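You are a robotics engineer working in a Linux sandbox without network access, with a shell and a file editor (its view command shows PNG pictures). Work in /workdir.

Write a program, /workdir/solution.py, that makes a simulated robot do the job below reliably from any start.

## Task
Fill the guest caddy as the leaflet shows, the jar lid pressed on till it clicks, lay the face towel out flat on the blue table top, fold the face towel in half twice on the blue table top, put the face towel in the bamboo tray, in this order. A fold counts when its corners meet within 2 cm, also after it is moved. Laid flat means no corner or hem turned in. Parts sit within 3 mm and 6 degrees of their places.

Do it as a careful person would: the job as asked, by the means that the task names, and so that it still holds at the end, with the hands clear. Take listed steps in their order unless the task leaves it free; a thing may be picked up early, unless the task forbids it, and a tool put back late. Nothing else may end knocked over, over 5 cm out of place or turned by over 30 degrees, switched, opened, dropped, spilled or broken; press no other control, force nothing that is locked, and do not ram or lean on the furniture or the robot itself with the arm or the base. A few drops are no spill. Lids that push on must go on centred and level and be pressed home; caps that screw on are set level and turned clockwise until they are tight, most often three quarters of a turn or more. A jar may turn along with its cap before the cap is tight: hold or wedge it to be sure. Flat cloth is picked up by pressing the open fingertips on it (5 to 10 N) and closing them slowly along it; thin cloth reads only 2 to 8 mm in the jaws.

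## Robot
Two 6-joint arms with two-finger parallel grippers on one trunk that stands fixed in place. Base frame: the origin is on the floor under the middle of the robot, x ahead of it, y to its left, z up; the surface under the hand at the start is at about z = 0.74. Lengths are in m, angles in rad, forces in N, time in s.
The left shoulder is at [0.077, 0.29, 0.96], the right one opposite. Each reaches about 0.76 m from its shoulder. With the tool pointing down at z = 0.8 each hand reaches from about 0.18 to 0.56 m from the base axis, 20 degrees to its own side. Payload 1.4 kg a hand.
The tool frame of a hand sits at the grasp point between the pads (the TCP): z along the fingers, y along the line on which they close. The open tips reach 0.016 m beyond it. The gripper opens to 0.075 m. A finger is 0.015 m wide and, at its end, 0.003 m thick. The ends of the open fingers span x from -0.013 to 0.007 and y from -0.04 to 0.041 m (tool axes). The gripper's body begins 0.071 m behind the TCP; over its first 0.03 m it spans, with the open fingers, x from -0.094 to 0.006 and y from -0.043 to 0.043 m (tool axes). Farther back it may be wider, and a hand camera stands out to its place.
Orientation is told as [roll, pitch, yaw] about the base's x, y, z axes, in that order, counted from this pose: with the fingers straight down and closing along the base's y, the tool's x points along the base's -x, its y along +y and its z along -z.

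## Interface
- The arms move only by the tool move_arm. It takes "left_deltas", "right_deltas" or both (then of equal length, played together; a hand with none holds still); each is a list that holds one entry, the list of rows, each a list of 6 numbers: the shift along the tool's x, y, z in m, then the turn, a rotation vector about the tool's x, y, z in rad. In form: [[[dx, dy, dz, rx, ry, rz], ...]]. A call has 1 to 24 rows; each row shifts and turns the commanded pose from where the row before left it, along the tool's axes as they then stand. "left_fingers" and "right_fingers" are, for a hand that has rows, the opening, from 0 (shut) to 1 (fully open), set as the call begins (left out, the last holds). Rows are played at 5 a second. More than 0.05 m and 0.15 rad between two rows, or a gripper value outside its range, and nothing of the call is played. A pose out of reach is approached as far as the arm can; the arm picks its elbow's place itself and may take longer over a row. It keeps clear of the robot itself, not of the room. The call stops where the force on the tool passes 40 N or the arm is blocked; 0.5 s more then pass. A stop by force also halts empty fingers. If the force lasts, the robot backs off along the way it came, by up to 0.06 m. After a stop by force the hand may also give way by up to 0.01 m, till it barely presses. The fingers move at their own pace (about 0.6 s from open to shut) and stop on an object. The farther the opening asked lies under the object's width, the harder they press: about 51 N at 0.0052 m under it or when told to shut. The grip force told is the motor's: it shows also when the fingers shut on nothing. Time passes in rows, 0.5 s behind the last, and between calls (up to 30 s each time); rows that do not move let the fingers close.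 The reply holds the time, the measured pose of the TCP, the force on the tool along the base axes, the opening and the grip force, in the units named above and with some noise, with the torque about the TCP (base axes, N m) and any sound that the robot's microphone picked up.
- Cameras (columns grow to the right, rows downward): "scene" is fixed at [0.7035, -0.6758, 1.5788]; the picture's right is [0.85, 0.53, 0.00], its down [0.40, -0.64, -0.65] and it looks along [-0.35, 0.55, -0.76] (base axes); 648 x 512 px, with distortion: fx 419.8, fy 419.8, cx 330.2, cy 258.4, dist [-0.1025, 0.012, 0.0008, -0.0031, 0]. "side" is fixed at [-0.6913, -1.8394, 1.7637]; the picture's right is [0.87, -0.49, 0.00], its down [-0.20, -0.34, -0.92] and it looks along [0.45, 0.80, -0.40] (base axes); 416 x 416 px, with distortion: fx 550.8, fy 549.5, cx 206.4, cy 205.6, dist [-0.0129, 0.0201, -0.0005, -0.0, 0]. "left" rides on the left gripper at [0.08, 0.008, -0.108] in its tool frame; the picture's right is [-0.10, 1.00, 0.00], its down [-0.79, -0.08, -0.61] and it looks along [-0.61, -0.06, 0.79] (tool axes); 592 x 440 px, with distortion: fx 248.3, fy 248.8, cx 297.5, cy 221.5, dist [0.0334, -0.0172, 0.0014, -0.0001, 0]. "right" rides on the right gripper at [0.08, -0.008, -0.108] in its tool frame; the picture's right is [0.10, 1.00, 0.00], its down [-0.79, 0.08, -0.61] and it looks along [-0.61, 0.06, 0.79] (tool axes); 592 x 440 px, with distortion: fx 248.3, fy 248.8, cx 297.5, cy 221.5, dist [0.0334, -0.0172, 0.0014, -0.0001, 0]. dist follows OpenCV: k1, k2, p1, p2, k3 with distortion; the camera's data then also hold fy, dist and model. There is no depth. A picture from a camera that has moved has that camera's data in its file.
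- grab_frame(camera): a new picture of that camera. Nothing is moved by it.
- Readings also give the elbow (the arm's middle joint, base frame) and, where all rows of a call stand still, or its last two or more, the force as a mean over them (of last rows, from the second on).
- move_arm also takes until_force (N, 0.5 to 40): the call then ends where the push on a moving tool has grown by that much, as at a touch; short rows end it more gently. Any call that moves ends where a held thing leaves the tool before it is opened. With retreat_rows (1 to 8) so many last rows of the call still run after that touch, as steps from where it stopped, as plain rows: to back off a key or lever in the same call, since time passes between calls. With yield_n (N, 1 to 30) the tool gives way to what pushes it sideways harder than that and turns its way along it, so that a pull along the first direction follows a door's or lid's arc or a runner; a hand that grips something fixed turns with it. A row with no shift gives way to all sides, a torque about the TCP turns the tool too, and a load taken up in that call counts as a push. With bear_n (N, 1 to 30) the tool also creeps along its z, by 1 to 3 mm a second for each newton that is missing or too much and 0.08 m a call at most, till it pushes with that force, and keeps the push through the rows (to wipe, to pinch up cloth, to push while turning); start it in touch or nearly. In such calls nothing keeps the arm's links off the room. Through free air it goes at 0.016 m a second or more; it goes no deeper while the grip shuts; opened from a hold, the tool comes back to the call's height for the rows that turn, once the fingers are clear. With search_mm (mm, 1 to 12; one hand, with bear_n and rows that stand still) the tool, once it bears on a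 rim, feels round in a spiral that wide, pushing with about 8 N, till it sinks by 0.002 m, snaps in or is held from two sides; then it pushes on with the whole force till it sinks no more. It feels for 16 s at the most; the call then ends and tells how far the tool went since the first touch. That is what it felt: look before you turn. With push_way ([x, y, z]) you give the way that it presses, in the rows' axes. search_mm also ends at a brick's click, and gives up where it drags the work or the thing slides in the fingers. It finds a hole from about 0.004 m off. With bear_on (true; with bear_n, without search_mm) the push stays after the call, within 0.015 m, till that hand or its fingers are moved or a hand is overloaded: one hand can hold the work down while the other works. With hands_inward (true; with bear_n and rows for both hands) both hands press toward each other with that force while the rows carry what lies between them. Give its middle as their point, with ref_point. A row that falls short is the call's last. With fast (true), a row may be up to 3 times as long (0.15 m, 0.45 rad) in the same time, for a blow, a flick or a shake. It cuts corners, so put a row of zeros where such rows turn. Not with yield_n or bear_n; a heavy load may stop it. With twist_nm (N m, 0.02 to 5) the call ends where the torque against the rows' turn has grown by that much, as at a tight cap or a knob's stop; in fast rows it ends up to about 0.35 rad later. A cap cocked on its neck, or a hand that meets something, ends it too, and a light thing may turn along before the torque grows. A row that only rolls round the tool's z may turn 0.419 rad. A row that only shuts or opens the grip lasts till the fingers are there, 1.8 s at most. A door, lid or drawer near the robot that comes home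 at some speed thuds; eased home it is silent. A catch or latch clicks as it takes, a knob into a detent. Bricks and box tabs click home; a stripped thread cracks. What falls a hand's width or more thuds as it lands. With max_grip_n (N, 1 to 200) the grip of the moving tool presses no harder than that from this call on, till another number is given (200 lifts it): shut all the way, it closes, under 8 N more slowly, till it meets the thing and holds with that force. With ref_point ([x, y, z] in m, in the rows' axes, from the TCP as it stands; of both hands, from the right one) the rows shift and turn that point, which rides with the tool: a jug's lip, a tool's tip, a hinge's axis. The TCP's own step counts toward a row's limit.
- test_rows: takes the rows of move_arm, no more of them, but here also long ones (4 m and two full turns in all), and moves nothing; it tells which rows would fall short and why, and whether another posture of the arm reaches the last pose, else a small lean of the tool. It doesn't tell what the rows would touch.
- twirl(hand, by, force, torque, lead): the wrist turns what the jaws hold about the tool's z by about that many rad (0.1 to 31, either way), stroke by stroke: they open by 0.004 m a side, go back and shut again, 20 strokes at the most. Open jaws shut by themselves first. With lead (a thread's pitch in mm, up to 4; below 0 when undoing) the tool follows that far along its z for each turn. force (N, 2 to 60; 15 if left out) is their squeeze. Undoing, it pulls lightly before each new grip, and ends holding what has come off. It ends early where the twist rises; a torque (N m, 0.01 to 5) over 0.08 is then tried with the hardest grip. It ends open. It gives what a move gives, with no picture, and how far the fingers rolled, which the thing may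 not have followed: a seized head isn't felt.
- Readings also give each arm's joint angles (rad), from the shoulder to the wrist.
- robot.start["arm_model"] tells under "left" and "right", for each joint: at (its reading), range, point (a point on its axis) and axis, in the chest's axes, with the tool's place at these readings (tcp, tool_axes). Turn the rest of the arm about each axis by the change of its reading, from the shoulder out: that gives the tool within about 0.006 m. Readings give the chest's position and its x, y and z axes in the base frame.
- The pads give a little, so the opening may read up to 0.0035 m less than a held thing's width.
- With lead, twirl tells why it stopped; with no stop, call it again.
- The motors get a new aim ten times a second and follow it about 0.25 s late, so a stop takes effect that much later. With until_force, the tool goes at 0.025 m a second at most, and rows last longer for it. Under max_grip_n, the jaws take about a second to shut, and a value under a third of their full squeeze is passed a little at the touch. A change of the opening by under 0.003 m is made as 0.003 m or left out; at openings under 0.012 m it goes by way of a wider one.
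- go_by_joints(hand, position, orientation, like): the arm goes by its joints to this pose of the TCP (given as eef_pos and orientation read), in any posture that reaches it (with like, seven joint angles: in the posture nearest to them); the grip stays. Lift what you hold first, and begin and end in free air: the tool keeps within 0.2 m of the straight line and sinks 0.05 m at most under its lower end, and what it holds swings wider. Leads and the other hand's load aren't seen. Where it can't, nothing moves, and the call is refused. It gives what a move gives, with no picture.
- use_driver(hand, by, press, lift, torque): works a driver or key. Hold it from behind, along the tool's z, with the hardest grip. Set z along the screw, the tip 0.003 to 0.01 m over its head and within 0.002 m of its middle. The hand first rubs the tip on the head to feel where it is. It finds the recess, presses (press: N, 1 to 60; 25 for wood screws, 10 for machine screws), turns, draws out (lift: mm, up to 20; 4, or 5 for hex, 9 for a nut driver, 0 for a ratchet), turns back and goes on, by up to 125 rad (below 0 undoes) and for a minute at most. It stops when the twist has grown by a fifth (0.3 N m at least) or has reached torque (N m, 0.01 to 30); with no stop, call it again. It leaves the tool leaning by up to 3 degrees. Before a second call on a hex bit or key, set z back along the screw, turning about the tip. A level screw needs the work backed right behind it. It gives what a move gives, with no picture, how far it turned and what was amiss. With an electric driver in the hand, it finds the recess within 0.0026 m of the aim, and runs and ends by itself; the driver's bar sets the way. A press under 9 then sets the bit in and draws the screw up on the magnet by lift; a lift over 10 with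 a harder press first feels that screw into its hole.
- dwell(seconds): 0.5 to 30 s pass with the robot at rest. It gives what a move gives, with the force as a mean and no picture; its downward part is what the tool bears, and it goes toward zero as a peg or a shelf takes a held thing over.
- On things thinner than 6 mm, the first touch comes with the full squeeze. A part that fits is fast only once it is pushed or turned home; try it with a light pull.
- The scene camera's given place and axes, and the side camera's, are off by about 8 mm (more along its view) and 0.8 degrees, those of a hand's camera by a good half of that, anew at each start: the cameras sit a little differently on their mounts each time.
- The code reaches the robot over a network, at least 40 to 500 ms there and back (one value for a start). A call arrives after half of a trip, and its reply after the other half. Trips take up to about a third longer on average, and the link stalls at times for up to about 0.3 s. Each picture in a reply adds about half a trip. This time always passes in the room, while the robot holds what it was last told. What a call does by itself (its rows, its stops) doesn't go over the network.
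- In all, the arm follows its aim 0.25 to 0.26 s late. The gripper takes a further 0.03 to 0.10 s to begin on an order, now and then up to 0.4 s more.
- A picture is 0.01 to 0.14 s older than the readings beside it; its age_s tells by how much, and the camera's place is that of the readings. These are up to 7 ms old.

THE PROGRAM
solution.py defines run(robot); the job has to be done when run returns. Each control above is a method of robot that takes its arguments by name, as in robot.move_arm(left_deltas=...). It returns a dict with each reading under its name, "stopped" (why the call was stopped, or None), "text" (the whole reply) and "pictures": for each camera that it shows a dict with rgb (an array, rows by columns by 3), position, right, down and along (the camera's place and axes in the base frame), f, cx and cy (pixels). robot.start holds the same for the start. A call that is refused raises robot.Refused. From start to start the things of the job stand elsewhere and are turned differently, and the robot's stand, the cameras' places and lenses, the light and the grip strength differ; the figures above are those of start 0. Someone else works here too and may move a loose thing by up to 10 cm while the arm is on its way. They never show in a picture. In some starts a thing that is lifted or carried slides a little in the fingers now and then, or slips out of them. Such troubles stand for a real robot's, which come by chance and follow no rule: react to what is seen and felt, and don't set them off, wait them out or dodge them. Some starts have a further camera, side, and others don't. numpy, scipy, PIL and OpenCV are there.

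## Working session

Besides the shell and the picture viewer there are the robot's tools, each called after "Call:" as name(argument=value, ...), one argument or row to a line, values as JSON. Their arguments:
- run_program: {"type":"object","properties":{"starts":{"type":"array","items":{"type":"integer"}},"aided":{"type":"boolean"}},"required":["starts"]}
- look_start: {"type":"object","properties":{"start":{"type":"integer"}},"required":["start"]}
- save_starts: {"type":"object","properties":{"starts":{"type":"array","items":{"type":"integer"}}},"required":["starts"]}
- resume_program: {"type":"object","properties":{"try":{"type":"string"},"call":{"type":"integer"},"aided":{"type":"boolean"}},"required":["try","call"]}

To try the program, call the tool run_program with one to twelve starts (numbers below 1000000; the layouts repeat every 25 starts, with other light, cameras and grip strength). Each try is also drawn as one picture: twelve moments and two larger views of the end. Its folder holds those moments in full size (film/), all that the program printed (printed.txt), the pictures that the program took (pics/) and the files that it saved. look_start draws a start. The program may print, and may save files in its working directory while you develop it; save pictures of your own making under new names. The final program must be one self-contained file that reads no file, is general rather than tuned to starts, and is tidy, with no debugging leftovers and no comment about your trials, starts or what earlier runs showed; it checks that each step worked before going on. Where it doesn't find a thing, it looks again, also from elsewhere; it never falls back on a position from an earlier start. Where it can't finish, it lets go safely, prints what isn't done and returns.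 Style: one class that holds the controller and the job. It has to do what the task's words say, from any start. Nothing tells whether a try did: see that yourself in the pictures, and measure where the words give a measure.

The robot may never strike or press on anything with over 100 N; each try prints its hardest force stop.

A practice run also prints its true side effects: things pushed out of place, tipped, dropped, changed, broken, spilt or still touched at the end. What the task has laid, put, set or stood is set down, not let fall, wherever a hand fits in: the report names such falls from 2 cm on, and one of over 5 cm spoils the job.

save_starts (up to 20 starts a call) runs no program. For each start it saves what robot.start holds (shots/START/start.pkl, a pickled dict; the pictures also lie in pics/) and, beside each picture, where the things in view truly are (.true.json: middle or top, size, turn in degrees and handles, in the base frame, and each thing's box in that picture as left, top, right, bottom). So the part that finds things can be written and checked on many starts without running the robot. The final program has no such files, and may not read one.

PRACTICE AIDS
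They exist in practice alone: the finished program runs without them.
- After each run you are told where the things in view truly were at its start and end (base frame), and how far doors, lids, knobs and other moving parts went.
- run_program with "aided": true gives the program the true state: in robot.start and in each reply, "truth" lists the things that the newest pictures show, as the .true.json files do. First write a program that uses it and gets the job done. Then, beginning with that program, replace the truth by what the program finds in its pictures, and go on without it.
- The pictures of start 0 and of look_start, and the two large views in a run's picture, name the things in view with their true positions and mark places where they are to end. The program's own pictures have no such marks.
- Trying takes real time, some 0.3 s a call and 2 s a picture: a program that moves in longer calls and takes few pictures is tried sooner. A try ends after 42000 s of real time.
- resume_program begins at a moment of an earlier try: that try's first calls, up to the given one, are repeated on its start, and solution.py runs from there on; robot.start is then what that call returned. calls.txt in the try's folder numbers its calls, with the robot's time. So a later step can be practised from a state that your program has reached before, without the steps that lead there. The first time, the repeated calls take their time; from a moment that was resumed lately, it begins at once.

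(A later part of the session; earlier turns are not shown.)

Call:
run_program(
  starts=[6,9,15,31,34,40],
  aided=true,
)

```text
start 6: the program ran to its end; ended at 250 s after 132 calls; force stops 0; side effects: none; picture: runs/009_start6/film.png
truly, at the start (base frame, m): tooth mug middle [0.426, 0.554, 0.782], turned 162.0 degrees; balm jar middle [0.328, 0.45, 0.767], turned 18.0 degrees; soap dish middle [0.294, 0.345, 0.753], turned 9.0 degrees; lotion bottle middle [0.255, 0.212, 0.784], turned -48.0 degrees; guest soap middle [0.258, 0.562, 0.751], turned 3.0 degrees; jar lid middle [0.385, 0.342, 0.747], turned -173.0 degrees; face towel middle [0.525, -0.006, 0.761], its own corners [[0.555, 0.11, 0.743], [0.57, -0.038, 0.743], [0.578, -0.097, 0.748], [0.406, 0.057, 0.749]], 33% lying open; blue table top top [0.58, 0.03, 0.74], turned -90.0 degrees; bamboo tray top [0.405, -0.32, 0.745], turned -90.0 degrees; bamboo tray middle [0.405, -0.32, 0.751], turned -90.0 degrees; guest caddy middle [0.48, 0.34, 0.751], turned -90.0 degrees
truly, at the end (base frame, m): tooth mug middle [0.426, 0.554, 0.782], turned 162.0 degrees; balm jar middle [0.328, 0.45, 0.767], turned 18.0 degrees; soap dish middle [0.294, 0.345, 0.753], turned 9.0 degrees; lotion bottle middle [0.255, 0.212, 0.784], turned -48.0 degrees; guest soap middle [0.258, 0.562, 0.751], turned 3.0 degrees; jar lid middle [0.385, 0.342, 0.747], turned -173.0 degrees; face towel middle [0.444, 0.045, 0.749], its own corners [[0.558, 0.146, 0.743], [0.577, -0.047, 0.743], [0.304, -0.074, 0.745], [0.435, 0.053, 0.761]], 67% lying open; blue table top top [0.58, 0.03, 0.74], turned -90.0 degrees; bamboo tray top [0.405, -0.32, 0.745], turned -90.0 degrees; bamboo tray middle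 [0.405, -0.32, 0.751], turned -90.0 degrees; guest caddy middle [0.48, 0.34, 0.751], turned -90.0 degrees; leaflet middle [0.671, 0.308, 0.873], turned -93.0 degrees

start 9: the program ran to its end; ended at 68 s after 37 calls; force stops 0; side effects: gs towel is still touched; picture: runs/009_start9/film.png
truly, at the start (base frame, m): tooth mug middle [0.336, 0.505, 0.782], turned 138.0 degrees; balm jar middle [0.281, 0.387, 0.767], turned -77.0 degrees; soap dish middle [0.347, 0.092, 0.753], turned -51.0 degrees; lotion bottle middle [0.371, 0.318, 0.784], turned 155.0 degrees; guest soap middle [0.344, 0.243, 0.751], turned 46.0 degrees; jar lid middle [0.382, 0.41, 0.747], turned -50.0 degrees; face towel middle [0.541, -0.078, 0.763], its own corners [[0.6, 0.02, 0.743], [0.583, -0.122, 0.743], [0.581, -0.174, 0.744], [0.414, -0.011, 0.749]], 33% lying open; blue table top top [0.58, -0.02, 0.74], turned -90.0 degrees; bamboo tray top [0.405, -0.37, 0.745], turned -90.0 degrees; guest caddy middle [0.48, 0.29, 0.751], turned -90.0 degrees; bamboo tray middle [0.405, -0.37, 0.751], turned -90.0 degrees
truly, at the end (base frame, m): tooth mug middle [0.336, 0.505, 0.782], turned 138.0 degrees; balm jar middle [0.281, 0.387, 0.767], turned -77.0 degrees; soap dish middle [0.347, 0.092, 0.753], turned -51.0 degrees; lotion bottle middle [0.371, 0.318, 0.784], turned 155.0 degrees; guest soap middle [0.344, 0.243, 0.751], turned 46.0 degrees; jar lid middle [0.382, 0.41, 0.747], turned -50.0 degrees; face towel middle [0.526, -0.071, 0.759], its own corners [[0.58, 0.04, 0.743], [0.584, -0.122, 0.743], [0.554, -0.186, 0.745], [0.41, -0.021, 0.765]], 39% lying open; blue table top top [0.58, -0.02, 0.74], turned -90.0 degrees; bamboo tray top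 [0.405, -0.37, 0.745], turned -90.0 degrees; bamboo tray middle [0.405, -0.37, 0.751], turned -90.0 degrees; guest caddy middle [0.48, 0.29, 0.751], turned -90.0 degrees; leaflet middle [0.774, 0.22, 0.873], turned -85.0 degrees
~~^^^^^^^^^^^^^^^^^^^^^^^^^^^^^^^^
  File "solution.py", line 1164, in let_go
    J.move({h: [(J.pose(h)[0] + 0.025 * UP + at(away[h], 0), J.pose(h)[1]), raised(J.pose(h), 0.14)] for h in hands}, step=0.02)
    ~~~~~~^^^^^^^^^^^^^^^^^^^^^^^^^^^^^^^^^^^^^^^^^^^^^^^^^^^^^^^^^^^^^^^^^^^^^^^^^^^^^^^^^^^^^^^^^^^^^^^^^^^^^^^^^^^^^^^^^^^^^^
  File "solution.py", line 970, in move
    angles = self.route(hand, poses, counts)
  File "solution.py", line 948, in route
    raise Trouble(f"the {hand} hand cannot reach {np.round(p, 3)}")
<run_path>.Trouble: the left hand cannot reach [ 0.426 -0.022  0.912]

start 15: the program ran to its end; ended at 34 s after 23 calls; force stops 0; side effects: gs towel is still touched; picture: runs/009_start15/film.png
truly, at the start (base frame, m): tooth mug middle [0.229, 0.432, 0.782], turned -3.0 degrees; balm jar middle [0.325, 0.409, 0.767], turned -77.0 degrees; soap dish middle [0.297, 0.264, 0.753], turned -113.0 degrees; lotion bottle middle [0.22, 0.306, 0.784], turned -90.0 degrees; guest soap middle [0.224, 0.524, 0.751], turned -160.0 degrees; jar lid middle [0.39, 0.57, 0.747], turned -75.0 degrees; face towel middle [0.419, 0.001, 0.76], its own corners [[0.451, 0.113, 0.743], [0.476, -0.032, 0.743], [0.484, -0.084, 0.749], [0.282, 0.04, 0.748]], 35% lying open; blue table top top [0.53, 0.03, 0.74], turned -90.0 degrees; bamboo tray top [0.355, -0.32, 0.745], turned -90.0 degrees; guest caddy middle [0.43, 0.34, 0.751], turned -90.0 degrees; bamboo tray middle [0.355, -0.32, 0.751], turned -90.0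 degrees; leaflet middle [0.688, 0.348, 0.873], turned -107.0 degrees
truly, at the end (base frame, m): tooth mug middle [0.229, 0.432, 0.782], turned -3.0 degrees; balm jar middle [0.325, 0.409, 0.767], turned -77.0 degrees; soap dish middle [0.297, 0.264, 0.753], turned -113.0 degrees; lotion bottle middle [0.22, 0.306, 0.784], turned -90.0 degrees; guest soap middle [0.224, 0.524, 0.751], turned -160.0 degrees; jar lid middle [0.39, 0.57, 0.747], turned -75.0 degrees; face towel middle [0.419, -0.003, 0.761], its own corners [[0.465, 0.107, 0.743], [0.477, -0.033, 0.743], [0.483, -0.086, 0.749], [0.282, 0.04, 0.748]], 34% lying open; blue table top top [0.53, 0.03, 0.74], turned -90.0 degrees; bamboo tray top [0.355, -0.32, 0.745], turned -90.0 degrees; guest caddy middle [0.43, 0.34, 0.751], turned -90.0 degrees; bamboo tray middle [0.355, -0.32, 0.751], turned -90.0 degrees; leaflet middle [0.688, 0.348, 0.873], turned -107.0 degrees
~~~~~^^^^^^^^^^^^^^^^^^^^^^^^^^^^^^^^
  File "solution.py", line 1164, in let_go
    J.move({h: [(J.pose(h)[0] + 0.025 * UP + at(away[h], 0), J.pose(h)[1]), raised(J.pose(h), 0.14)] for h in hands}, step=0.02)
    ~~~~~~^^^^^^^^^^^^^^^^^^^^^^^^^^^^^^^^^^^^^^^^^^^^^^^^^^^^^^^^^^^^^^^^^^^^^^^^^^^^^^^^^^^^^^^^^^^^^^^^^^^^^^^^^^^^^^^^^^^^^^
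  File "solution.py", line 970, in move
    angles = self.route(hand, poses, counts)
  File "solution.py", line 948, in route
    raise Trouble(f"the {hand} hand cannot reach {np.round(p, 3)}")
<run_path>.Trouble: the left hand cannot reach [0.491 0.01  0.953]

start 31: the program ran to its end; ended at 0 s after 0 calls; force stops 0; side effects: none; picture: runs/009_start31/film.png
truly, at the start (base frame, m): tooth mug middle [0.426, 0.554, 0.782], turned 162.0 degrees; balm jar middle [0.328, 0.45, 0.767], turned 18.0 degrees; soap dish middle [0.294, 0.345, 0.753], turned 9.0 degrees; lotion bottle middle [0.255, 0.212, 0.784], turned -48.0 degrees; guest soap middle [0.258, 0.562, 0.751], turned 3.0 degrees; jar lid middle [0.385, 0.342, 0.747], turned -173.0 degrees; face towel middle [0.525, -0.006, 0.761], its own corners [[0.555, 0.11, 0.743], [0.57, -0.038, 0.743], [0.578, -0.097, 0.748], [0.406, 0.057, 0.749]], 33% lying open; blue table top top [0.58, 0.03, 0.74], turned -90.0 degrees; bamboo tray top [0.405, -0.32, 0.745], turned -90.0 degrees; guest caddy middle [0.48, 0.34, 0.751], turned -90.0 degrees; bamboo tray middle [0.405, -0.32, 0.751], turned -90.0 degrees; leaflet middle [0.671, 0.308, 0.873], turned -93.0 degrees
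truly, at the end (base frame, m): tooth mug middle [0.426, 0.554, 0.782], turned 162.0 degrees; balm jar middle [0.328, 0.45, 0.767], turned 18.0 degrees; soap dish middle [0.294, 0.345, 0.753], turned 9.0 degrees; lotion bottle middle [0.255, 0.212, 0.784], turned -48.0 degrees; guest soap middle [0.258, 0.562, 0.751], turned 3.0 degrees; jar lid middle [0.385, 0.342, 0.747], turned -173.0 degrees; face towel middle [0.525, -0.006, 0.761], its own corners [[0.555, 0.11, 0.743], [0.57, -0.038, 0.743], [0.578, -0.097, 0.748], [0.406, 0.057, 0.749]], 33% lying open; blue table top top [0.58, 0.03, 0.74], turned -90.0 degrees; bamboo tray top [0.405, -0.32, 0.745], turned -90.0 degrees; guest caddy middle [0.48, 0.34, 0.751], turned -90.0 degrees; bamboo tray middle [0.405, -0.32, 0.751], turned -90.0 degrees; leaflet middle [0.671, 0.308, 0.873], turned -93.0 degrees
.random._pcg64.PCG64.__init__
  File "numpy/random/bit_generator.pyx", line 535, in numpy.random.bit_generator.BitGenerator.__init__
  File "numpy/random/bit_generator.pyx", line 315, in numpy.random.bit_generator.SeedSequence.__init__
  File "numpy/random/bit_generator.pyx", line 389, in numpy.random.bit_generator.SeedSequence.get_assembled_entropy
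  File "numpy/random/bit_generator.pyx", line 140, in numpy.random.bit_generator._coerce_to_uint32_array
  File "numpy/random/bit_generator.pyx", line 70, in numpy.random.bit_generator._int_to_uint32_array
ValueError: expected non-negative integer

start 34: the program ran to its end; ended at 171 s after 80 calls; force stops 0; side effects: gs towel is still touched; picture: runs/009_start34/film.png
truly, at the start (base frame, m): tooth mug middle [0.336, 0.505, 0.782], turned 138.0 degrees; balm jar middle [0.281, 0.387, 0.767], turned -77.0 degrees; soap dish middle [0.347, 0.092, 0.753], turned -51.0 degrees; lotion bottle middle [0.371, 0.318, 0.784], turned 155.0 degrees; guest soap middle [0.344, 0.243, 0.751], turned 46.0 degrees; jar lid middle [0.382, 0.41, 0.747], turned -50.0 degrees; face towel middle [0.541, -0.078, 0.763], its own corners [[0.6, 0.02, 0.743], [0.583, -0.122, 0.743], [0.581, -0.174, 0.744], [0.414, -0.011, 0.749]], 33% lying open; blue table top top [0.58, -0.02, 0.74], turned -90.0 degrees; bamboo tray top [0.405, -0.37, 0.745], turned -90.0 degrees; guest caddy middle [0.48, 0.29, 0.751], turned -90.0 degrees; bamboo tray middle [0.405, -0.37, 0.751], turned -90.0 degrees
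truly, at the end (base frame, m): tooth mug middle [0.336, 0.505, 0.782], turned 138.0 degrees; balm jar middle [0.281, 0.387, 0.767], turned -77.0 degrees; soap dish middle [0.347, 0.092, 0.753], turned -51.0 degrees; lotion bottle middle [0.371, 0.318, 0.784], turned 155.0 degrees; guest soap middle [0.344, 0.243, 0.751], turned 46.0 degrees; jar lid middle [0.382, 0.41, 0.747], turned -50.0 degrees; face towel middle [0.501, -0.062, 0.756], its own corners [[0.576, 0.053, 0.743], [0.584, -0.121, 0.743], [0.452, -0.189, 0.743], [0.401, 0.013, 0.755]], 45% lying open; blue table top top [0.58, -0.02, 0.74], turned -90.0 degrees; bamboo tray top [0.405, -0.37, 0.745], turned -90.0 degrees; bamboo tray middle [0.405, -0.37, 0.751], turned -90.0 degrees; guest caddy middle [0.48, 0.29, 0.751], turned -90.0 degrees; leaflet middle [0.774, 0.22, 0.873], turned -85.0 degrees
~~^^^^^^^^^^^^^^^^^^^^^^^^^^^^^^^^
  File "solution.py", line 1164, in let_go
    J.move({h: [(J.pose(h)[0] + 0.025 * UP + at(away[h], 0), J.pose(h)[1]), raised(J.pose(h), 0.14)] for h in hands}, step=0.02)
    ~~~~~~^^^^^^^^^^^^^^^^^^^^^^^^^^^^^^^^^^^^^^^^^^^^^^^^^^^^^^^^^^^^^^^^^^^^^^^^^^^^^^^^^^^^^^^^^^^^^^^^^^^^^^^^^^^^^^^^^^^^^^
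  File "solution.py", line 970, in move
    angles = self.route(hand, poses, counts)
  File "solution.py", line 948, in route
    raise Trouble(f"the {hand} hand cannot reach {np.round(p, 3)}")
<run_path>.Trouble: the left hand cannot reach [ 0.405 -0.015  0.91 ]

start 40: the program ran to its end; ended at 28 s after 24 calls; force stops 1, the hardest at 40 N; side effects: gs towel is still touched; picture: runs/009_start40/film.png
truly, at the start (base frame, m): tooth mug middle [0.229, 0.432, 0.782], turned -3.0 degrees; balm jar middle [0.325, 0.409, 0.767], turned -77.0 degrees; soap dish middle [0.297, 0.264, 0.753], turned -113.0 degrees; lotion bottle middle [0.22, 0.306, 0.784], turned -90.0 degrees; guest soap middle [0.224, 0.524, 0.751], turned -160.0 degrees; jar lid middle [0.39, 0.57, 0.747], turned -75.0 degrees; face towel middle [0.419, 0.001, 0.76], its own corners [[0.451, 0.113, 0.743], [0.476, -0.032, 0.743], [0.484, -0.084, 0.749], [0.282, 0.04, 0.748]], 35% lying open; blue table top top [0.53, 0.03, 0.74], turned -90.0 degrees; bamboo tray top [0.355, -0.32, 0.745], turned -90.0 degrees; guest caddy middle [0.43, 0.34, 0.751], turned -90.0 degrees; bamboo tray middle [0.355, -0.32, 0.751], turned -90.0 degrees; leaflet middle [0.688, 0.348, 0.873], turned -107.0 degrees
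truly, at the end (base frame, m): tooth mug middle [0.229, 0.432, 0.782], turned -3.0 degrees; balm jar middle [0.325, 0.409, 0.767], turned -77.0 degrees; soap dish middle [0.297, 0.264, 0.753], turned -113.0 degrees; lotion bottle middle [0.22, 0.306, 0.784], turned -90.0 degrees; guest soap middle [0.224, 0.524, 0.751], turned -160.0 degrees; jar lid middle [0.39, 0.57, 0.747], turned -75.0 degrees; face towel middle [0.419, 0.002, 0.76], its own corners [[0.451, 0.113, 0.743], [0.477, -0.032, 0.743], [0.484, -0.083, 0.749], [0.282, 0.04, 0.748]], 35% lying open; blue table top top [0.53, 0.03, 0.74], turned -90.0 degrees; bamboo tray top [0.355, -0.32, 0.745], turned -90.0 degrees; bamboo tray middle [0.355, -0.32, 0.751], turned -90.0 degrees; guest caddy middle [0.43, 0.34, 0.751], turned -90.0 degrees; leaflet middle [0.688, 0.348, 0.873], turned -107.0 degrees
~~^^^^^^^^^^^^^^^^^^^^^^^^^^^^^^^^
  File "solution.py", line 1164, in let_go
    J.move({h: [(J.pose(h)[0] + 0.025 * UP + at(away[h], 0), J.pose(h)[1]), raised(J.pose(h), 0.14)] for h in hands}, step=0.02)
    ~~~~~~^^^^^^^^^^^^^^^^^^^^^^^^^^^^^^^^^^^^^^^^^^^^^^^^^^^^^^^^^^^^^^^^^^^^^^^^^^^^^^^^^^^^^^^^^^^^^^^^^^^^^^^^^^^^^^^^^^^^^^
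  File "solution.py", line 970, in move
    angles = self.route(hand, poses, counts)
  File "solution.py", line 948, in route
    raise Trouble(f"the {hand} hand cannot reach {np.round(p, 3)}")
<run_path>.Trouble: the left hand cannot reach [ 0.463 -0.022  0.951]
```

```bash
cd /workdir && for s in 6 9 15 34 40; do echo "== $s"; grep -h -E "TRIAL|STOP" runs/009_start$s/log.txt | sed 's/TRIAL //' | cut -c1-200; done
```

```text
== 6
[21 33] ang 0 inset 0.012 op 0.055 press 7 g50 pitch 0.0 | OK 0.0041 0.0041 corner [ -4.   3. -10.] z0 0.749 seen-true [-1. -6.] turn 1.2 dz -0.0032 F 9.0 t 3.0
[33 51] ang 90 inset 0.012 op 0.075 press 7 g50 pitch 0.3 | OK 0.0037 0.0037 corner [ 16.   3. -10.] z0 0.748 seen-true [-1. -6.] turn 1.2 dz -0.0054 F 6.9 t 3.5
[45 71] ang 0 inset 0.012 op 0.055 press 4 bear pitch 0.0 | OK 0.0041 0.0041 corner [  9.  -1. -12.] z0 0.747 seen-true [ 0. -6.] turn 1.5 dz -0.0025 F 5.7 t 4.3
[57 91] ang 45 inset 0.012 op 0.04 press 4 bear pitch 0.0 | OK 0.0017 0.0017 corner [-9.  4. -3.] z0 0.746 seen-true [ 3. -5.] turn 1.3 dz -0.0020 F 4.9 t 3.7
[68 113] ang 0 inset 0.02 op 0.075 press 4 g6 pitch 0.0 | OK 0.0031 0.0031 corner [ -7.   3. -13.] z0 0.755 seen-true [ 5. -7.] turn 1.1 dz -0.0028 F 7.1 t 7.0
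[77 132] ang 0 inset 0.02 op 0.075 press 7 g50 pitch 0.0 | OK 0.0041 0.0041 corner [-6.  0. -4.] z0 0.743 seen-true [ 1. -5.] turn 1.3 dz -0.0036 F 10.5 t 3.1
[86 151] ang 0 inset 0.02 op 0.075 press 4 g50 pitch 0.3 | OK 0.0054 0.0054 corner [ 36.  65. -10.] z0 0.771 seen-true [-90. -16.] turn 0.7 dz -0.0021 F 8.3 t 3.2
[95 169] ang 0 inset 0.02 op 0.04 press 4 g50 pitch 0.3 | OK 0.0048 0.0048 corner [ -8. -33.  10.] z0 0.774 seen-true [-1. 61.] turn 1.1 dz -0.0008 F 12.4 t 2.4
[104 189] ang 0 inset 0.012 op 0.075 press 4 g50 pitch 0.6 | OK 0.0044 0.0041 corner [15. 50.  7.] z0 0.765 seen-true [-74.  41.] turn 1.0 dz 0.0019 F 11.7 t 3.2
[113 208] ang 0 inset 0.012 op 0.055 press 4 g50 pitch 0.6 | OK 0.0058 0.0054 corner [-20.  50.  37.] z0 0.763 seen-true [-48.  59.] turn 0.9 dz 0.0030 F 11.5 t 2.5
[122 230] STOP stopped in row 5 (left hand): the held thing left the tool; the commanded pose is now the measured one
[122 230] ang 45 inset 0.012 op 0.04 press 7 g50 pitch 0.0 | no 0.0003 0.0 corner [-56. -74.  13.] z0 0.764 seen-true [-61.  86.] turn 0.8 dz -0.0006 F 11.2 t 6.2
[130 246] ang 0 inset 0.02 op 0.04 press 7 g50 pitch 0.3 | no 0.0037 0.0034 corner [-49. -64.  59.] z0 0.764 seen-true [-116.   18.] turn 0.9 dz -0.0005 F 8.7 t 2.3
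== 9
[22 42] ang 0 inset 0.02 op 0.075 press 7 g6 pitch 0.0 | OK 0.0059 0.0053 corner [  4.  -8. -10.] z0 0.749 seen-true [-2.  8.] turn 1.2 dz -0.0047 F 6.7 t 7.7
[34 63] ang 45 inset 0.02 op 0.055 press 4 g50 pitch 0.0 | OK 0.0042 0.0042 corner [ 4.  2. -3.] z0 0.747 seen-true [-3.  7.] turn 1.2 dz -0.0035 F 5.2 t 2.7
== 15
[21 31] ang 45 inset 0.02 op 0.055 press 7 g50 pitch 0.3 | no 0.0 0.0 corner [209. -24.  48.] z0 0.748 seen-true [170.  70.] turn 1.0 dz 0.0647 F -2.0 t 2.4
== 34
[21 41] ang 0 inset 0.012 op 0.055 press 7 g50 pitch 0.6 | OK 0.0046 0.0043 corner [-5. -5. -3.] z0 0.749 seen-true [-2.  1.] turn 1.2 dz -0.0003 F 9.1 t 6.7
[34 70] ang 0 inset 0.012 op 0.04 press 7 g6 pitch 0.0 | OK 0.007 0.0038 corner [4. 6. 2.] z0 0.753 seen-true [-3. -1.] turn 0.9 dz -0.0027 F 8.1 t 5.5
[47 99] ang 0 inset 0.02 op 0.075 press 7 g6 pitch 0.6 | OK 0.0041 0.0038 corner [3. 7. 1.] z0 0.743 seen-true [-3.  1.] turn 1.3 dz -0.0008 F 8.6 t 8.5
[59 121] ang 0 inset 0.012 op 0.04 press 4 g50 pitch 0.0 | OK 0.0038 0.0038 corner [0. 5. 2.] z0 0.743 seen-true [-3. -0.] turn 1.3 dz -0.0010 F 6.3 t 2.3
[69 146] ang 90 inset 0.02 op 0.075 press 7 g50 pitch 0.6 | OK 0.0052 0.0049 corner [12.  1. -6.] z0 0.743 seen-true [-2.  3.] turn 1.3 dz -0.0011 F 14.0 t 6.2
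[78 163] ang 45 inset 0.02 op 0.055 press 7 g50 pitch 0.0 | OK 0.0072 0.0064 corner [ 10.  -1. -13.] z0 0.743 seen-true [-4.  1.] turn 1.5 dz -0.0011 F 7.5 t 2.1
== 40
[22 27] STOP stopped in row 2 (left hand): the force on the tool passed its limit at 40 N (the readings are from after the stop); the commanded pose is now the measured one
[22 27] ang 90 inset 0.02 op 0.04 press 7 g50 pitch 0.3 | no 0.0 0.0 corner [197.   4.  42.] z0 0.748 seen-true [170.  73.] turn 1.0 dz 0.0734 F -3.6 t 1.8
```

```bash
cd /workdir && cat runs/009_start40/log.txt | cut -c1-250 | head -20; tail -8 runs/009_start40/calls.txt | cut -c1-400; python - <<'E'
import sys; sys.path.insert(0,'dev')
from lib import *
for r in ('009_start40','009_start15'):
    D=run_log(r)
    for i,(n,kw,rr) in enumerate(D['calls']):
        if n=='move_arm' and i>10:
            print(r,i+1,len(kw.get('left_deltas',[[]])[0]),rr['left_eef_pos'],rr['left_orientation'],rr['left_joint angles'],rr['left_wrist_force'],rr['left_elbow'], (rr['stopped'] or '')[:40])
    print(D['calls'][14][2]['text'][:600])
E
```

```text
[12 11] [['caddy'], ['tray'], ['caddy'], ['tray'], ['caddy'], ['tray'], ['caddy'], []] (None, array([[0.541, 0.175],
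       [0.64 , 0.489]]))
[22 27] STOP stopped in row 2 (left hand): the force on the tool passed its limit at 40 N (the readings are from after the stop); the commanded pose is now the measured one
[22 27] TRIAL ang 90 inset 0.02 op 0.04 press 7 g50 pitch 0.3 | no 0.0 0.0 corner [197.   4.  42.] z0 0.748 seen-true [170.  73.] turn 1.0 dz 0.0734 F -3.6 t 1.8
[24 28] Traceback (most recent call last):
  File "solution.py", line 1088, in run
    main(tap)
    ~~~~^^^^^
  File "solution.py", line 1219, in main
    let_go(J, [h], {h: np.zeros(2)}, 0.04)
    ~~~~~~^^^^^^^^^^^^^^^^^^^^^^^^^^^^^^^^
  File "solution.py", line 1164, in let_go
    J.move({h: [(J.pose(h)[0] + 0.025 * UP + at(away[h], 0), J.pose(h)[1]), raised(J.pose(h), 0.14)] for h in hands}, step=0.02)
    ~~~~~~^^^^^^^^^^^^^^^^^^^^^^^^^^^^^^^^^^^^^^^^^^^^^^^^^^^^^^^^^^^^^^^^^^^^^^^^^^^^^^^^^^^^^^^^^^^^^^^^^^^^^^^^^^^^^^^^^^^^^^
  File "solution.py", line 970, in move
    angles = self.route(hand, poses, counts)
  File "solution.py", line 948, in route
    raise Trouble(f"the {hand} hand cannot reach {np.round(p, 3)}")
<run_path>.Trouble: the left hand cannot reach [ 0.463 -0.022  0.951]

17 23.0 s move_arm
18 23.8 s move_arm
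19 23.9 s grab_frame
20 25.6 s move_arm
21 25.8 s grab_frame
22 26.8 s move_arm
23 26.9 s grab_frame
24 28.4 s move_arm
009_start40 13 0 [0.274, 0.4103, 0.9615] [0.021, -0.012, 0.19] [-0.422, 0.03, 0.0, 1.866, 1.229, 1.588, -0.232] [1.6, -0.7, 0.9] [0.086, 0.311, 1.2239] 
009_start40 14 14 [0.369, -0.011, 0.8794] [-0.073, -0.054, -0.389] [0.735, 0.803, 0.0, 1.098, 1.166, 1.52, 0.347] [-4.4, 5.8, -1.2] [0.2158, 0.159, 1.1441] 
009_start40 16 14 [0.4635, -0.0376, 0.8663] [-0.161, -0.181, -0.34] [0.641, 1.237, 0.0, 0.328, 1.356, 1.47, 0.297] [-3.0, 1.5, -2.7] [0.276, 0.1391, 1.0461] 
009_start40 17 24 [0.475, -0.046, 0.8564] [-0.175, -0.225, -0.337] [0.641, 1.267, 0.0, 0.309, 1.299, 1.471, 0.297] [-4.7, 2.1, -1.4] [0.2781, 0.137, 1.0392] 
009_start40 18 1 [0.4643, -0.0383, 0.8388] [-0.153, -0.161, -0.342] [0.641, 1.267, 0.0, 0.377, 1.299, 1.471, 0.297] [-16.5, 11.1, -6.1] [0.2781, 0.137, 1.0392] 
009_start40 20 3 [0.458, -0.0334, 0.8286] [-0.141, -0.122, -0.344] [0.641, 1.269, 0.0, 0.415, 1.299, 1.471, 0.297] [-27.3, 19.4, -8.2] [0.2781, 0.137, 1.0392] 
009_start40 22 18 [0.4587, -0.034, 0.8173] [-0.138, -0.119, -0.342] [0.642, 1.29, 0.0, 0.417, 1.281, 1.475, 0.298] [-4.9, 2.9, -2.5] [0.279, 0.136, 1.0329] stopped in row 2 (left hand): the force 
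009_start40 24 2 [0.4552, -0.0308, 0.8156] [-0.136, -0.107, -0.342] [0.641, 1.255, 0.0, 0.496, 1.25, 1.473, 0.298] [-18.9, 14.2, -4.9] [0.2769, 0.1381, 1.0419] 
taken
009_start15 13 0 [0.275, 0.4096, 0.9615] [0.023, -0.016, 0.189] [-0.417, 0.03, 0.0, 1.866, 1.225, 1.588, -0.23] [2.0, 1.2, 0.2] [0.0848, 0.311, 1.224] 
009_start15 14 14 [0.3711, -0.0028, 0.8742] [-0.07, -0.059, -0.386] [0.721, 0.782, 0.0, 1.152, 1.129, 1.524, 0.335] [-6.0, 5.8, -1.3] [0.215, 0.1641, 1.147] 
009_start15 16 9 [0.4956, 0.0019, 0.8476] [-0.138, -0.175, -0.256] [0.552, 1.292, 0.0, 0.29, 1.353, 1.489, 0.29] [-3.1, 1.8, 0.5] [0.2929, 0.1573, 1.0331] 
009_start15 17 18 [0.4896, 0.0052, 0.8282] [-0.126, -0.129, -0.26] [0.552, 1.325, 0.0, 0.302, 1.354, 1.489, 0.29] [-3.1, 1.2, -2.0] [0.2952, 0.1551, 1.024] 
009_start15 19 3 [0.486, 0.0076, 0.8162] [-0.119, -0.108, -0.262] [0.552, 1.304, 0.0, 0.394, 1.307, 1.487, 0.288] [-22.7, 13.9, -5.0] [0.2941, 0.1561, 1.0299] 
009_start15 21 11 [0.4861, 0.0076, 0.8162] [-0.119, -0.108, -0.262] [0.552, 1.304, 0.0, 0.393, 1.307, 1.487, 0.288] [-23.0, 13.7, -4.9] [0.2941, 0.1561, 1.0299] 
009_start15 23 2 [0.4861, 0.0075, 0.8161] [-0.119, -0.108, -0.262] [0.552, 1.307, 0.0, 0.386, 1.311, 1.487, 0.29] [-19.6, 12.6, -4.9] [0.2939, 0.1561, 1.029] 
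taken
```

View /workdir/runs/009_start40/film.png

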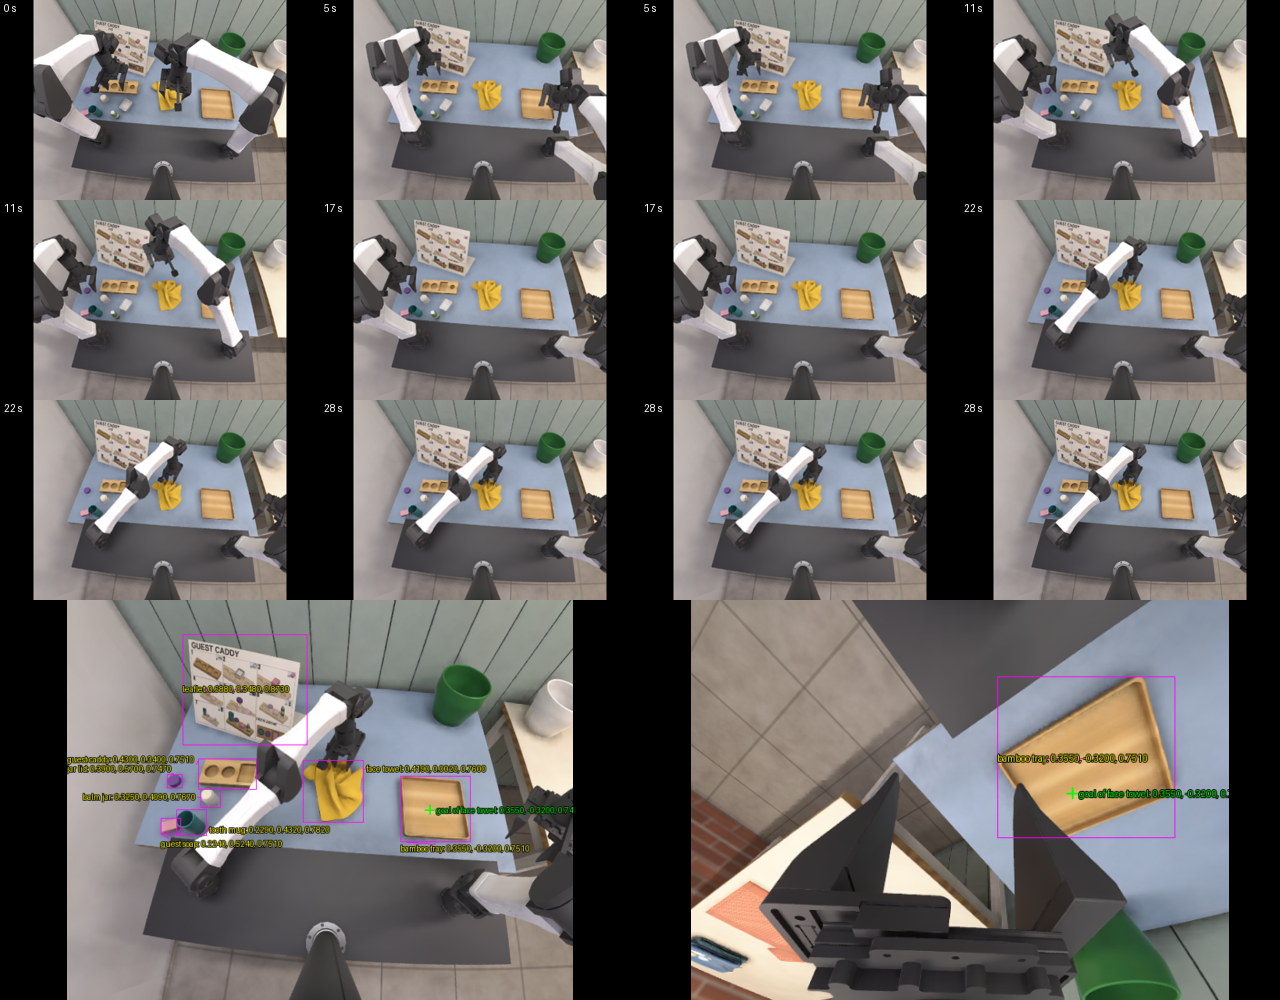

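```bash
cd /workdir && python - <<'E'
import sys; sys.path.insert(0,'dev')
from lib import *
for r in ('009_start40','009_start6'):
    D=run_log(r); J=GuestCaddyJob(Fake(D['start']))
    cmd={h:J.read_pose(h) for h in HANDS}
    for i,(n,kw,rr) in enumerate(D['calls'][:18]):
        if n=='move_arm':
            J.reading=rr
            for h in HANDS:
                for row in kw.get(h+'_deltas',[[]])[0]:
                    p,a=cmd[h]; cmd[h]=(p+a@row[:3],a@rot(row[3:]))
                p,a=J.read_pose(h)
                print(r,i+1,h,len(kw.get(h+'_deltas',[[]])[0]),(cmd[h][0]*1000).round(),((p-cmd[h][0])*1000).round(),rotvec(a@cmd[h][1].T),rr[h+'_joint angles'])
            print('    ',[l for l in rr['text'].split('\n') if ':' not in l[:25] or 'short' in l][:3])
E
```

```text
009_start40 1 left 10 [384. 262. 999.] [-3. -3.  0.] [-0.01  0.01  0.  ] [0.122, 0.138, 0.0, 1.59, 1.169, 1.599, 0.122]
009_start40 1 right 10 [ 270. -360. 1020.] [-3. -2. -1.] [-0.01 -0.   -0.01] [-0.25, -0.075, 0.0, 1.738, 1.44, 1.564, -0.244]
     ["left joints allow a turn about the tool's z of: [2.269, -1.92]", "right joints allow a turn about the tool's z of: [2.443, -1.92]"]
009_start40 4 left 4 [441. 339. 888.] [-4. -1.  3.] [0. 0. 0.] [-0.108, 0.548, 0.0, 1.468, 1.051, 1.567, 0.073]
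009_start40 4 right 4 [ 255. -295.  927.] [1. 1. 2.] [0.01 0.01 0.01] [0.066, -0.405, 0.0, 2.34, 0.906, 1.674, 0.222]
     ["left joints allow a turn about the tool's z of: [2.094, -1.92]", "right joints allow a turn about the tool's z of: [1.92, -2.618]"]
009_start40 7 left 4 [382. 345. 961.] [ 27.  -3. -35.] [-0.02  0.07  0.18] [-0.115, 0.37, 0.0, 1.587, 1.061, 1.555, -0.106]
009_start40 7 right 4 [ 211. -335.  926.] [34. 27.  4.] [-0.03  0.13 -0.31] [-0.047, -0.489, 0.0, 2.384, 0.909, 1.566, 0.009]
     ["right hand out of reach, approached as far as the arm can: row 2 (row 2: the arm would meet the robot's body; short by 0.012 m and 0.087 rad)", "left joints allow a turn about the tool's z of: [1.92, -2.269]", "right joints allow a turn about the tool's z of: [2.094, -2.094]"]
009_start40 10 left 16 [ 235.  454. 1007.] [ 40. -44. -46.] [-0.05  0.05  0.18] [-0.422, 0.031, 0.0, 1.866, 1.229, 1.588, -0.232]
009_start40 10 right 16 [306. 138. 999.] [ 134. -107.  -52.] [-0.09  0.17 -0.53] [0.705, 1.077, 0.0, 0.305, 1.492, 1.58, 0.159]
     ['right hand out of reach, approached as far as the arm can: row 14 (row 14: joint 4 at its end (1 is at the shoulder); short by 0.025 m and 0.052 rad)', "left joints allow a turn about the tool's z of: [1.92, -2.443]", "right joints allow a turn about the tool's z of: [1.92, -2.269]"]
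009_start40 13 left 0 [ 235.  454. 1007.] [ 39. -44. -46.] [-0.05  0.05  0.18] [-0.422, 0.03, 0.0, 1.866, 1.229, 1.588, -0.232]
009_start40 13 right 21 [ 284. -381.  988.] [-115.  -21.    8.] [-0.06  0.16 -0.52] [-0.649, -0.148, 0.0, 1.943, 1.522, 1.672, 0.049]
     ["right joints allow a turn about the tool's z of: [0.0, -0.175]"]
009_start40 14 left 14 [262.  24. 903.] [107. -35. -23.] [-0.05  0.04  0.18] [0.735, 0.803, 0.0, 1.098, 1.166, 1.52, 0.347]
009_start40 14 right 0 [ 284. -381.  988.] [-115.  -21.    9.] [-0.06  0.15 -0.52] [-0.649, -0.148, 0.0, 1.941, 1.522, 1.672, 0.049]
     ["left joints allow a turn about the tool's z of: [2.443, -1.745]"]
009_start40 16 left 14 [448.  94. 796.] [  15. -132.   70.] [-0.01  0.28  0.97] [0.641, 1.237, 0.0, 0.328, 1.356, 1.47, 0.297]
009_start40 16 right 0 [ 284. -381.  988.] [-115.  -21.    9.] [-0.06  0.15 -0.52] [-0.649, -0.148, 0.0, 1.941, 1.52, 1.674, 0.045]
     ['left hand out of reach, approached as far as the arm can: row 3 (row 3: joint 4 at its end (1 is at the shoulder); short by 0.022 m and 0.017 rad)', "left joints allow a turn about the tool's z of: [0.175, -1.745]"]
009_start40 17 left 24 [436. 101. 751.] [  39. -147.  106.] [-0.06  0.22  0.97] [0.641, 1.267, 0.0, 0.309, 1.299, 1.471, 0.297]
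009_start40 17 right 0 [ 284. -381.  988.] [-115.  -21.    9.] [-0.06  0.15 -0.52] [-0.649, -0.148, 0.0, 1.941, 1.522, 1.672, 0.045]
     ['left hand out of reach, approached as far as the arm can: row 1 (row 1: joint 4 at its end (1 is at the shoulder); short by 0.018 m and 0.105 rad)', "left joints allow a turn about the tool's z of: [0.0, -1.745]"]
009_start40 18 left 1 [436. 101. 751.] [  28. -139.   88.] [0.01 0.25 0.97] [0.641, 1.267, 0.0, 0.377, 1.299, 1.471, 0.297]
009_start40 18 right 0 [ 284. -381.  988.] [-115.  -21.    9.] [-0.06  0.15 -0.52] [-0.649, -0.148, 0.0, 1.941, 1.522, 1.672, 0.045]
     ["left joints allow a turn about the tool's z of: [0.0, -1.745]"]
009_start6 1 left 10 [384. 257. 999.] [-6.  3. -1.] [ 0.01  0.01 -0.  ] [0.127, 0.129, 0.0, 1.6, 1.171, 1.6, 0.12]
009_start6 1 right 10 [ 270. -360. 1020.] [-2. -1. -0.] [-0.02 -0.01 -0.01] [-0.244, -0.079, 0.0, 1.737, 1.435, 1.566, -0.236]
     ["left joints allow a turn about the tool's z of: [2.269, -1.92]", "right joints allow a turn about the tool's z of: [2.443, -1.92]"]
009_start6 4 left 5 [473. 328. 887.] [-1. -2.  2.] [ 0.01 -0.01 -0.  ] [-0.073, 0.682, 0.0, 1.258, 1.119, 1.56, 0.063]
009_start6 4 right 5 [ 308. -294.  935.] [-0.  1. -0.] [0.   0.01 0.01] [0.019, -0.26, 0.0, 2.231, 0.801, 1.618, 0.213]
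     ["left joints allow a turn about the tool's z of: [2.094, -2.094]", "right joints allow a turn about the tool's z of: [1.92, -2.443]"]
009_start6 7 left 4 [435. 343. 960.] [ 3. -1. -7.] [0.   0.01 0.  ] [-0.099, 0.508, 0.0, 1.279, 1.267, 1.511, -0.333]
009_start6 7 right 4 [ 261. -338.  934.] [ 4. -2.  2.] [-0.01 -0.01 -0.01] [-0.337, -0.548, 0.0, 2.433, 0.785, 1.278, -0.435]
     ["left joints allow a turn about the tool's z of: [1.745, -2.443]", "right joints allow a turn about the tool's z of: [2.793, -1.745]"]
009_start6 10 left 15 [ 235.  441. 1002.] [ 6.  1. -1.] [ 0.01 -0.01  0.  ] [-0.569, -0.009, 0.0, 1.752, 1.421, 1.548, -0.62]
009_start6 10 right 15 [ 350.  133. 1008.] [ 2. -2.  4.] [ 0.   -0.01 -0.02] [0.958, 0.771, 0.0, 0.663, 1.183, 1.51, -0.028]
     ["left joints allow a turn about the tool's z of: [1.396, -2.967]", "right joints allow a turn about the tool's z of: [2.094, -2.094]"]
009_start6 13 left 0 [ 235.  441. 1002.] [ 5.  0. -1.] [ 0.   -0.01  0.  ] [-0.569, -0.009, 0.0, 1.754, 1.422, 1.548, -0.621]
009_start6 13 right 16 [ 297. -394.  991.] [ 0. -1.  1.] [-0.01 -0.01  0.  ] [-0.377, 0.065, 0.0, 1.705, 1.33, 1.539, -0.133]
     ["right joints allow a turn about the tool's z of: [2.269, -1.92]"]
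009_start6 14 left 13 [396.  63. 899.] [ 1. -0.  3.] [-0.02 -0.01  0.01] [0.607, 0.798, 0.0, 1.026, 1.34, 1.539, -0.049]
009_start6 14 right 0 [ 297. -394.  991.] [ 0. -1.  1.] [-0.01 -0.01 -0.  ] [-0.377, 0.065, 0.0, 1.705, 1.33, 1.539, -0.131]
     ["left joints allow a turn about the tool's z of: [2.094, -2.094]"]
009_start6 16 left 14 [412.  53. 791.] [-0. -4.  7.] [-0.01 -0.01 -0.01] [0.513, 0.843, 0.0, 1.372, 0.944, 1.543, 1.222]
009_start6 16 right 0 [ 297. -394.  991.] [ 0. -1.  1.] [-0.01 -0.01 -0.  ] [-0.377, 0.065, 0.0, 1.705, 1.33, 1.539, -0.131]
     ["left joints allow a turn about the tool's z of: [3.316, -0.698]"]
009_start6 17 left 7 [403.  65. 737.] [  9. -14.  23.] [-0.06 -0.03  0.  ] [0.511, 0.913, 0.0, 1.407, 0.843, 1.548, 1.22]
009_start6 17 right 0 [ 297. -394.  991.] [ 0. -1.  1.] [-0.01 -0.01 -0.  ] [-0.377, 0.065, 0.0, 1.705, 1.33, 1.539, -0.131]
     ["left joints allow a turn about the tool's z of: [3.316, -0.698]"]
```

```bash
cd /workdir && python - <<'E'
import sys; sys.path.insert(0,'dev')
from lib import *
import re
D=run_log('009_start40'); J=GuestCaddyJob(Fake(D['start']))
print(D['calls'][6][2].keys()); print(D['calls'][6][2]['text'][:1500])
for H in (1,2):
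    J.reading=D['start']
    cmd={h:J.read_pose(h) for h in HANDS}
    for i,(n,kw,rr) in enumerate(D['calls'][:14]):
        if n=='move_arm':
            J.reading=rr
            m=re.search(r'(\w+) hand out of reach.*?row (\d+)',rr['text']); k=int(m[2]) if m else 99
            for h in HANDS:
                for row in kw.get(h+'_deltas',[[]])[0][:k]:
                    p,a=cmd[h]; cmd[h]=(p+a@row[:3],a@rot(row[3:]))
                p,a=J.read_pose(h)
                if i>5: print(H,i+1,h,k,((p-cmd[h][0])*1000).round(),rotvec(a@cmd[h][1].T))
                if m and m[1]==h and H==2: cmd[h]=(p,a)
for h in HANDS: print(J.arms[h])
for r in glob.glob('runs/00[3-5]*/log.pkl'):
    D=pickle.load(open(r,'rb'))
    for c in D['calls']:
        if c[0]=='test_rows' and 'short' in c[2]['text']: print(r,c[2]); break
E
```

```text
dict_keys(['stopped', 'text', 'time_s', 'left_eef_pos', 'left_orientation', 'left_wrist_force', 'left_moment', 'left_opening', 'left_finger_force', 'left_joint angles', 'left_elbow', 'right_eef_pos', 'right_orientation', 'right_wrist_force', 'right_moment', 'right_opening', 'right_finger_force', 'right_joint angles', 'right_elbow', 'right hand out of reach, approached as far as the arm can', "left joints allow a turn about the tool's z of", "right joints allow a turn about the tool's z of", 'chest position', 'chest axes', 'head pan, tilt', 'truth', 'pictures'])
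time_s: 6.4
left_eef_pos: [0.4089, 0.3425, 0.9258]
left_orientation: [-0.002, -0.126, 0.007]
left_wrist_force: [5.5, 0.8, 0.5]
left_moment: [0.06, -0.08, 0.03]
left_opening: 0.0749
left_finger_force: 0.2
left_joint angles: [-0.115, 0.37, 0.0, 1.587, 1.061, 1.555, -0.106]
left_elbow: [0.1752, 0.313, 1.2059]
right_eef_pos: [0.2453, -0.3077, 0.9304]
right_orientation: [0.009, -0.337, -0.057]
right_wrist_force: [2.1, 0.1, 0.0]
right_moment: [-0.02, -0.09, 0.0]
right_opening: 0.0749
right_finger_force: 0.1
right_joint angles: [-0.047, -0.489, 0.0, 2.384, 0.909, 1.566, 0.009]
right_elbow: [-0.044, -0.295, 1.1928]
right hand out of reach, approached as far as the arm can: row 2 (row 2: the arm would meet the robot's body; short by 0.012 m and 0.087 rad)
left joints allow a turn about the tool's z of: [1.92, -2.269]
right joints allow a turn about the tool's z of: [2.094, -2.094]
chest position: [-0.0001, 0.0001, 0.96]
chest axes: [[1.0, 0.0, 0.0], [0.0, 1.0, 0.0], [0.0, 0.0, 1.0]]
head pan, tilt: [0.075, 1.134]
1 7 left 2 [ 1.  1. -2.] [0.01 0.01 0.  ]
1 7 right 2 [14.  8.  3.] [-0.02  0.01 -0.1 ]
1 10 left 14 [ 4. -0. -4.] [-0.01 -0.01  0.01]
1 10 right 14 [ 32. -34. -22.] [-0.05  0.04 -0.16]
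1 13 left 99 [ 4. -0. -4.] [-0.01 -0.01  0.  ]
1 13 right 99 [-33.   9.   3.] [-0.02  0.03 -0.15]
1 14 left 99 [3. 1. 7.] [-0.01 -0.02  0.01]
1 14 right 99 [-32.   9.   3.] [-0.02  0.03 -0.15]
2 7 left 2 [ 1.  1. -2.] [0.01 0.01 0.  ]
2 7 right 2 [14.  8.  3.] [-0.02  0.01 -0.1 ]
2 10 left 14 [ 4. -0. -4.] [-0.01 -0.01  0.01]
2 10 right 14 [-18. -24. -15.] [-0.03  0.03 -0.06]
2 13 left 99 [ 4. -0. -4.] [-0.01 -0.01  0.  ]
2 13 right 99 [  6.   3. -10.] [ 0.03 -0.02  0.  ]
2 14 left 99 [3. 1. 7.] [-0.01 -0.02  0.01]
2 14 right 99 [  6.   3. -10.] [ 0.03 -0.02  0.  ]
namespace(used=[0, 1, 3, 4, 5, 6], zero=array([0.14, 0.04, 1.86, 1.22, 1.56, 0.14]), limits=array([[-2.58,  3.02],
       [-1.54,  2.06],
       [ 0.03,  3.05],
       [-1.54,  1.54],
       [ 0.03,  3.11],
       [-2.06,  2.06]]), points=array([[0.06, 0.3 , 0.92],
       [0.08, 0.3 , 0.96],
       [0.09, 0.3 , 1.22],
       [0.34, 0.26, 1.2 ],
       [0.38, 0.26, 1.13],
       [0.34, 0.26, 1.09]]), axes=array([[ 0.  ,  0.  , -1.  ],
       [ 0.14,  0.99,  0.  ],
       [ 0.14,  0.99,  0.  ],
       [ 0.14,  0.99,  0.  ],
       [ 0.99, -0.14,  0.03],
       [-0.03,  0.01,  1.  ]]), tcp=array([0.3 , 0.26, 0.96]), tool=array([[-1.  ,  0.  ,  0.03],
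       [ 0.  ,  1.  , -0.01],
       [-0.03, -0.01, -1.  ]]))
namespace(used=[0, 1, 3, 4, 5, 6], zero=array([0.81, 0.38, 1.32, 1.47, 1.58, 0.8 ]), limits=array([[-2.58,  3.02],
       [-1.54,  2.06],
       [ 0.03,  3.05],
       [-1.54,  1.54],
       [ 0.03,  3.11],
       [-2.06,  2.06]]), points=array([[ 0.06, -0.3 ,  0.92],
       [ 0.07, -0.29,  0.96],
       [ 0.14, -0.22,  1.21],
       [ 0.31, -0.03,  1.23],
       [ 0.34, -0.01,  1.16],
       [ 0.31, -0.04,  1.13]]), axes=array([[ 0.  ,  0.  ,  1.  ],
       [-0.72,  0.69,  0.  ],
       [-0.72,  0.69,  0.  ],
       [-0.72,  0.69,  0.  ],
       [-0.69, -0.72,  0.02],
       [-0.01, -0.02, -1.  ]]), tcp=array([ 0.27, -0.04,  0.99]), tool=array([[-1.  , -0.  , -0.01],
       [-0.  ,  1.  , -0.02],
       [ 0.01, -0.02, -1.  ]]))Traceback (most recent call last):
  File "<stdin>", line 22, in <module>
KeyError: 'calls'
```

```bash
cd /workdir && cat > dev/t_kp.py <<'E'
from lib import *
import re
X=[];Y=[]
for r in ['009_start6','009_start34','009_start9']+[os.path.basename(d) for d in glob.glob('runs/00[678]_*')]:
    D=run_log(r); J=GuestCaddyJob(Fake(D['start']))
    cmd={h:J.read_pose(h) for h in HANDS}
    for i,(n,kw,rr) in enumerate(D['calls']):
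        if n=='move_arm':
            if rr['stopped'] or 'out of reach' in rr['text'] or 'bear_n' in kw: break
            J.reading=rr
            for h in HANDS:
                rows=kw.get(h+'_deltas',[[]])[0]
                for row in rows:
                    p,a=cmd[h]; cmd[h]=(p+a@row[:3],a@rot(row[3:]))
                q=J.angles(h); aim=J.angles(h,cmd[h]); tcp,_,*j=forward(J.arms[h],q)
                w=np.concatenate([rr[h+'_moment'],J.force(h)])
                if rows: X.append([*(-w@jacobian(tcp,*j)), not np.any(rows[-1])]); Y.append(aim-q)
X=np.array(X);Y=np.array(Y); print(len(X), X[:,6].sum())
for sel,nm in ((X[:,6]==0,'moving'),(X[:,6]==1,'rest')):
  for j in range(6):
    x,y=X[sel,j],Y[sel,j]; k=np.polyfit(x,y,1); print(nm,j,'K %.1f off %.1f'%(1/k[0],k[1]*1000),'std y %.1f res %.1f  res with assumed %.1f  max|y| %.0f'%(y.std()*1000,(y-np.polyval(k,x)).std()*1000,(y-x/STIFFNESS[j]).std()*1000,np.abs(y).max()*1000))
E
python dev/t_kp.py 2>&1 | tail -14; python - <<'E'
import pickle,glob
for r in sorted(glob.glob('/workdir/runs/00[3-5]*/log.pkl')):
    D=pickle.load(open(r,'rb'))
    if isinstance(D,dict) and 'calls' in D:
        for c in D['calls']:
            if c[0]=='test_rows' and 'short' in c[2]['text']: print(r,{k:v for k,v in c[2].items() if k!='truth'}); break
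E
grep -n "test_rows" dev/e*.py dev/x1.py | head -3 | cut -c1-250
```

```text
331 65.0
moving 0 K 132.3 off -1.2 std y 4.9 res 4.4  res with assumed 4.6  max|y| 17
moving 1 K -3315.8 off 1.0 std y 14.8 res 14.8  res with assumed 18.4  max|y| 55
moving 2 K 326.8 off -4.2 std y 14.2 res 13.4  res with assumed 19.7  max|y| 102
moving 3 K 5825.2 off 2.4 std y 11.7 res 11.7  res with assumed 32.3  max|y| 61
moving 4 K 414.6 off -1.6 std y 8.7 res 8.7  res with assumed 15.2  max|y| 22
moving 5 K 42.2 off -1.0 std y 7.3 res 6.6  res with assumed 11.6  max|y| 24
rest 0 K 155.0 off -2.5 std y 3.5 res 3.0  res with assumed 3.4  max|y| 10
rest 1 K 89.7 off 7.6 std y 22.8 res 12.3  res with assumed 12.5  max|y| 64
rest 2 K 102.2 off 2.2 std y 14.7 res 10.6  res with assumed 11.0  max|y| 39
rest 3 K 356.8 off 2.9 std y 16.3 res 16.2  res with assumed 22.0  max|y| 53
rest 4 K 14.3 off -2.5 std y 18.6 res 8.5  res with assumed 11.1  max|y| 40
rest 5 K 38.9 off -2.0 std y 5.7 res 5.2  res with assumed 8.6  max|y| 13
dev/e1.py:32:    print(robot.test_rows(left_deltas=[[[0,0,0.05,0,0,0],[-0.5,0,0,0,0,0]]]))
```

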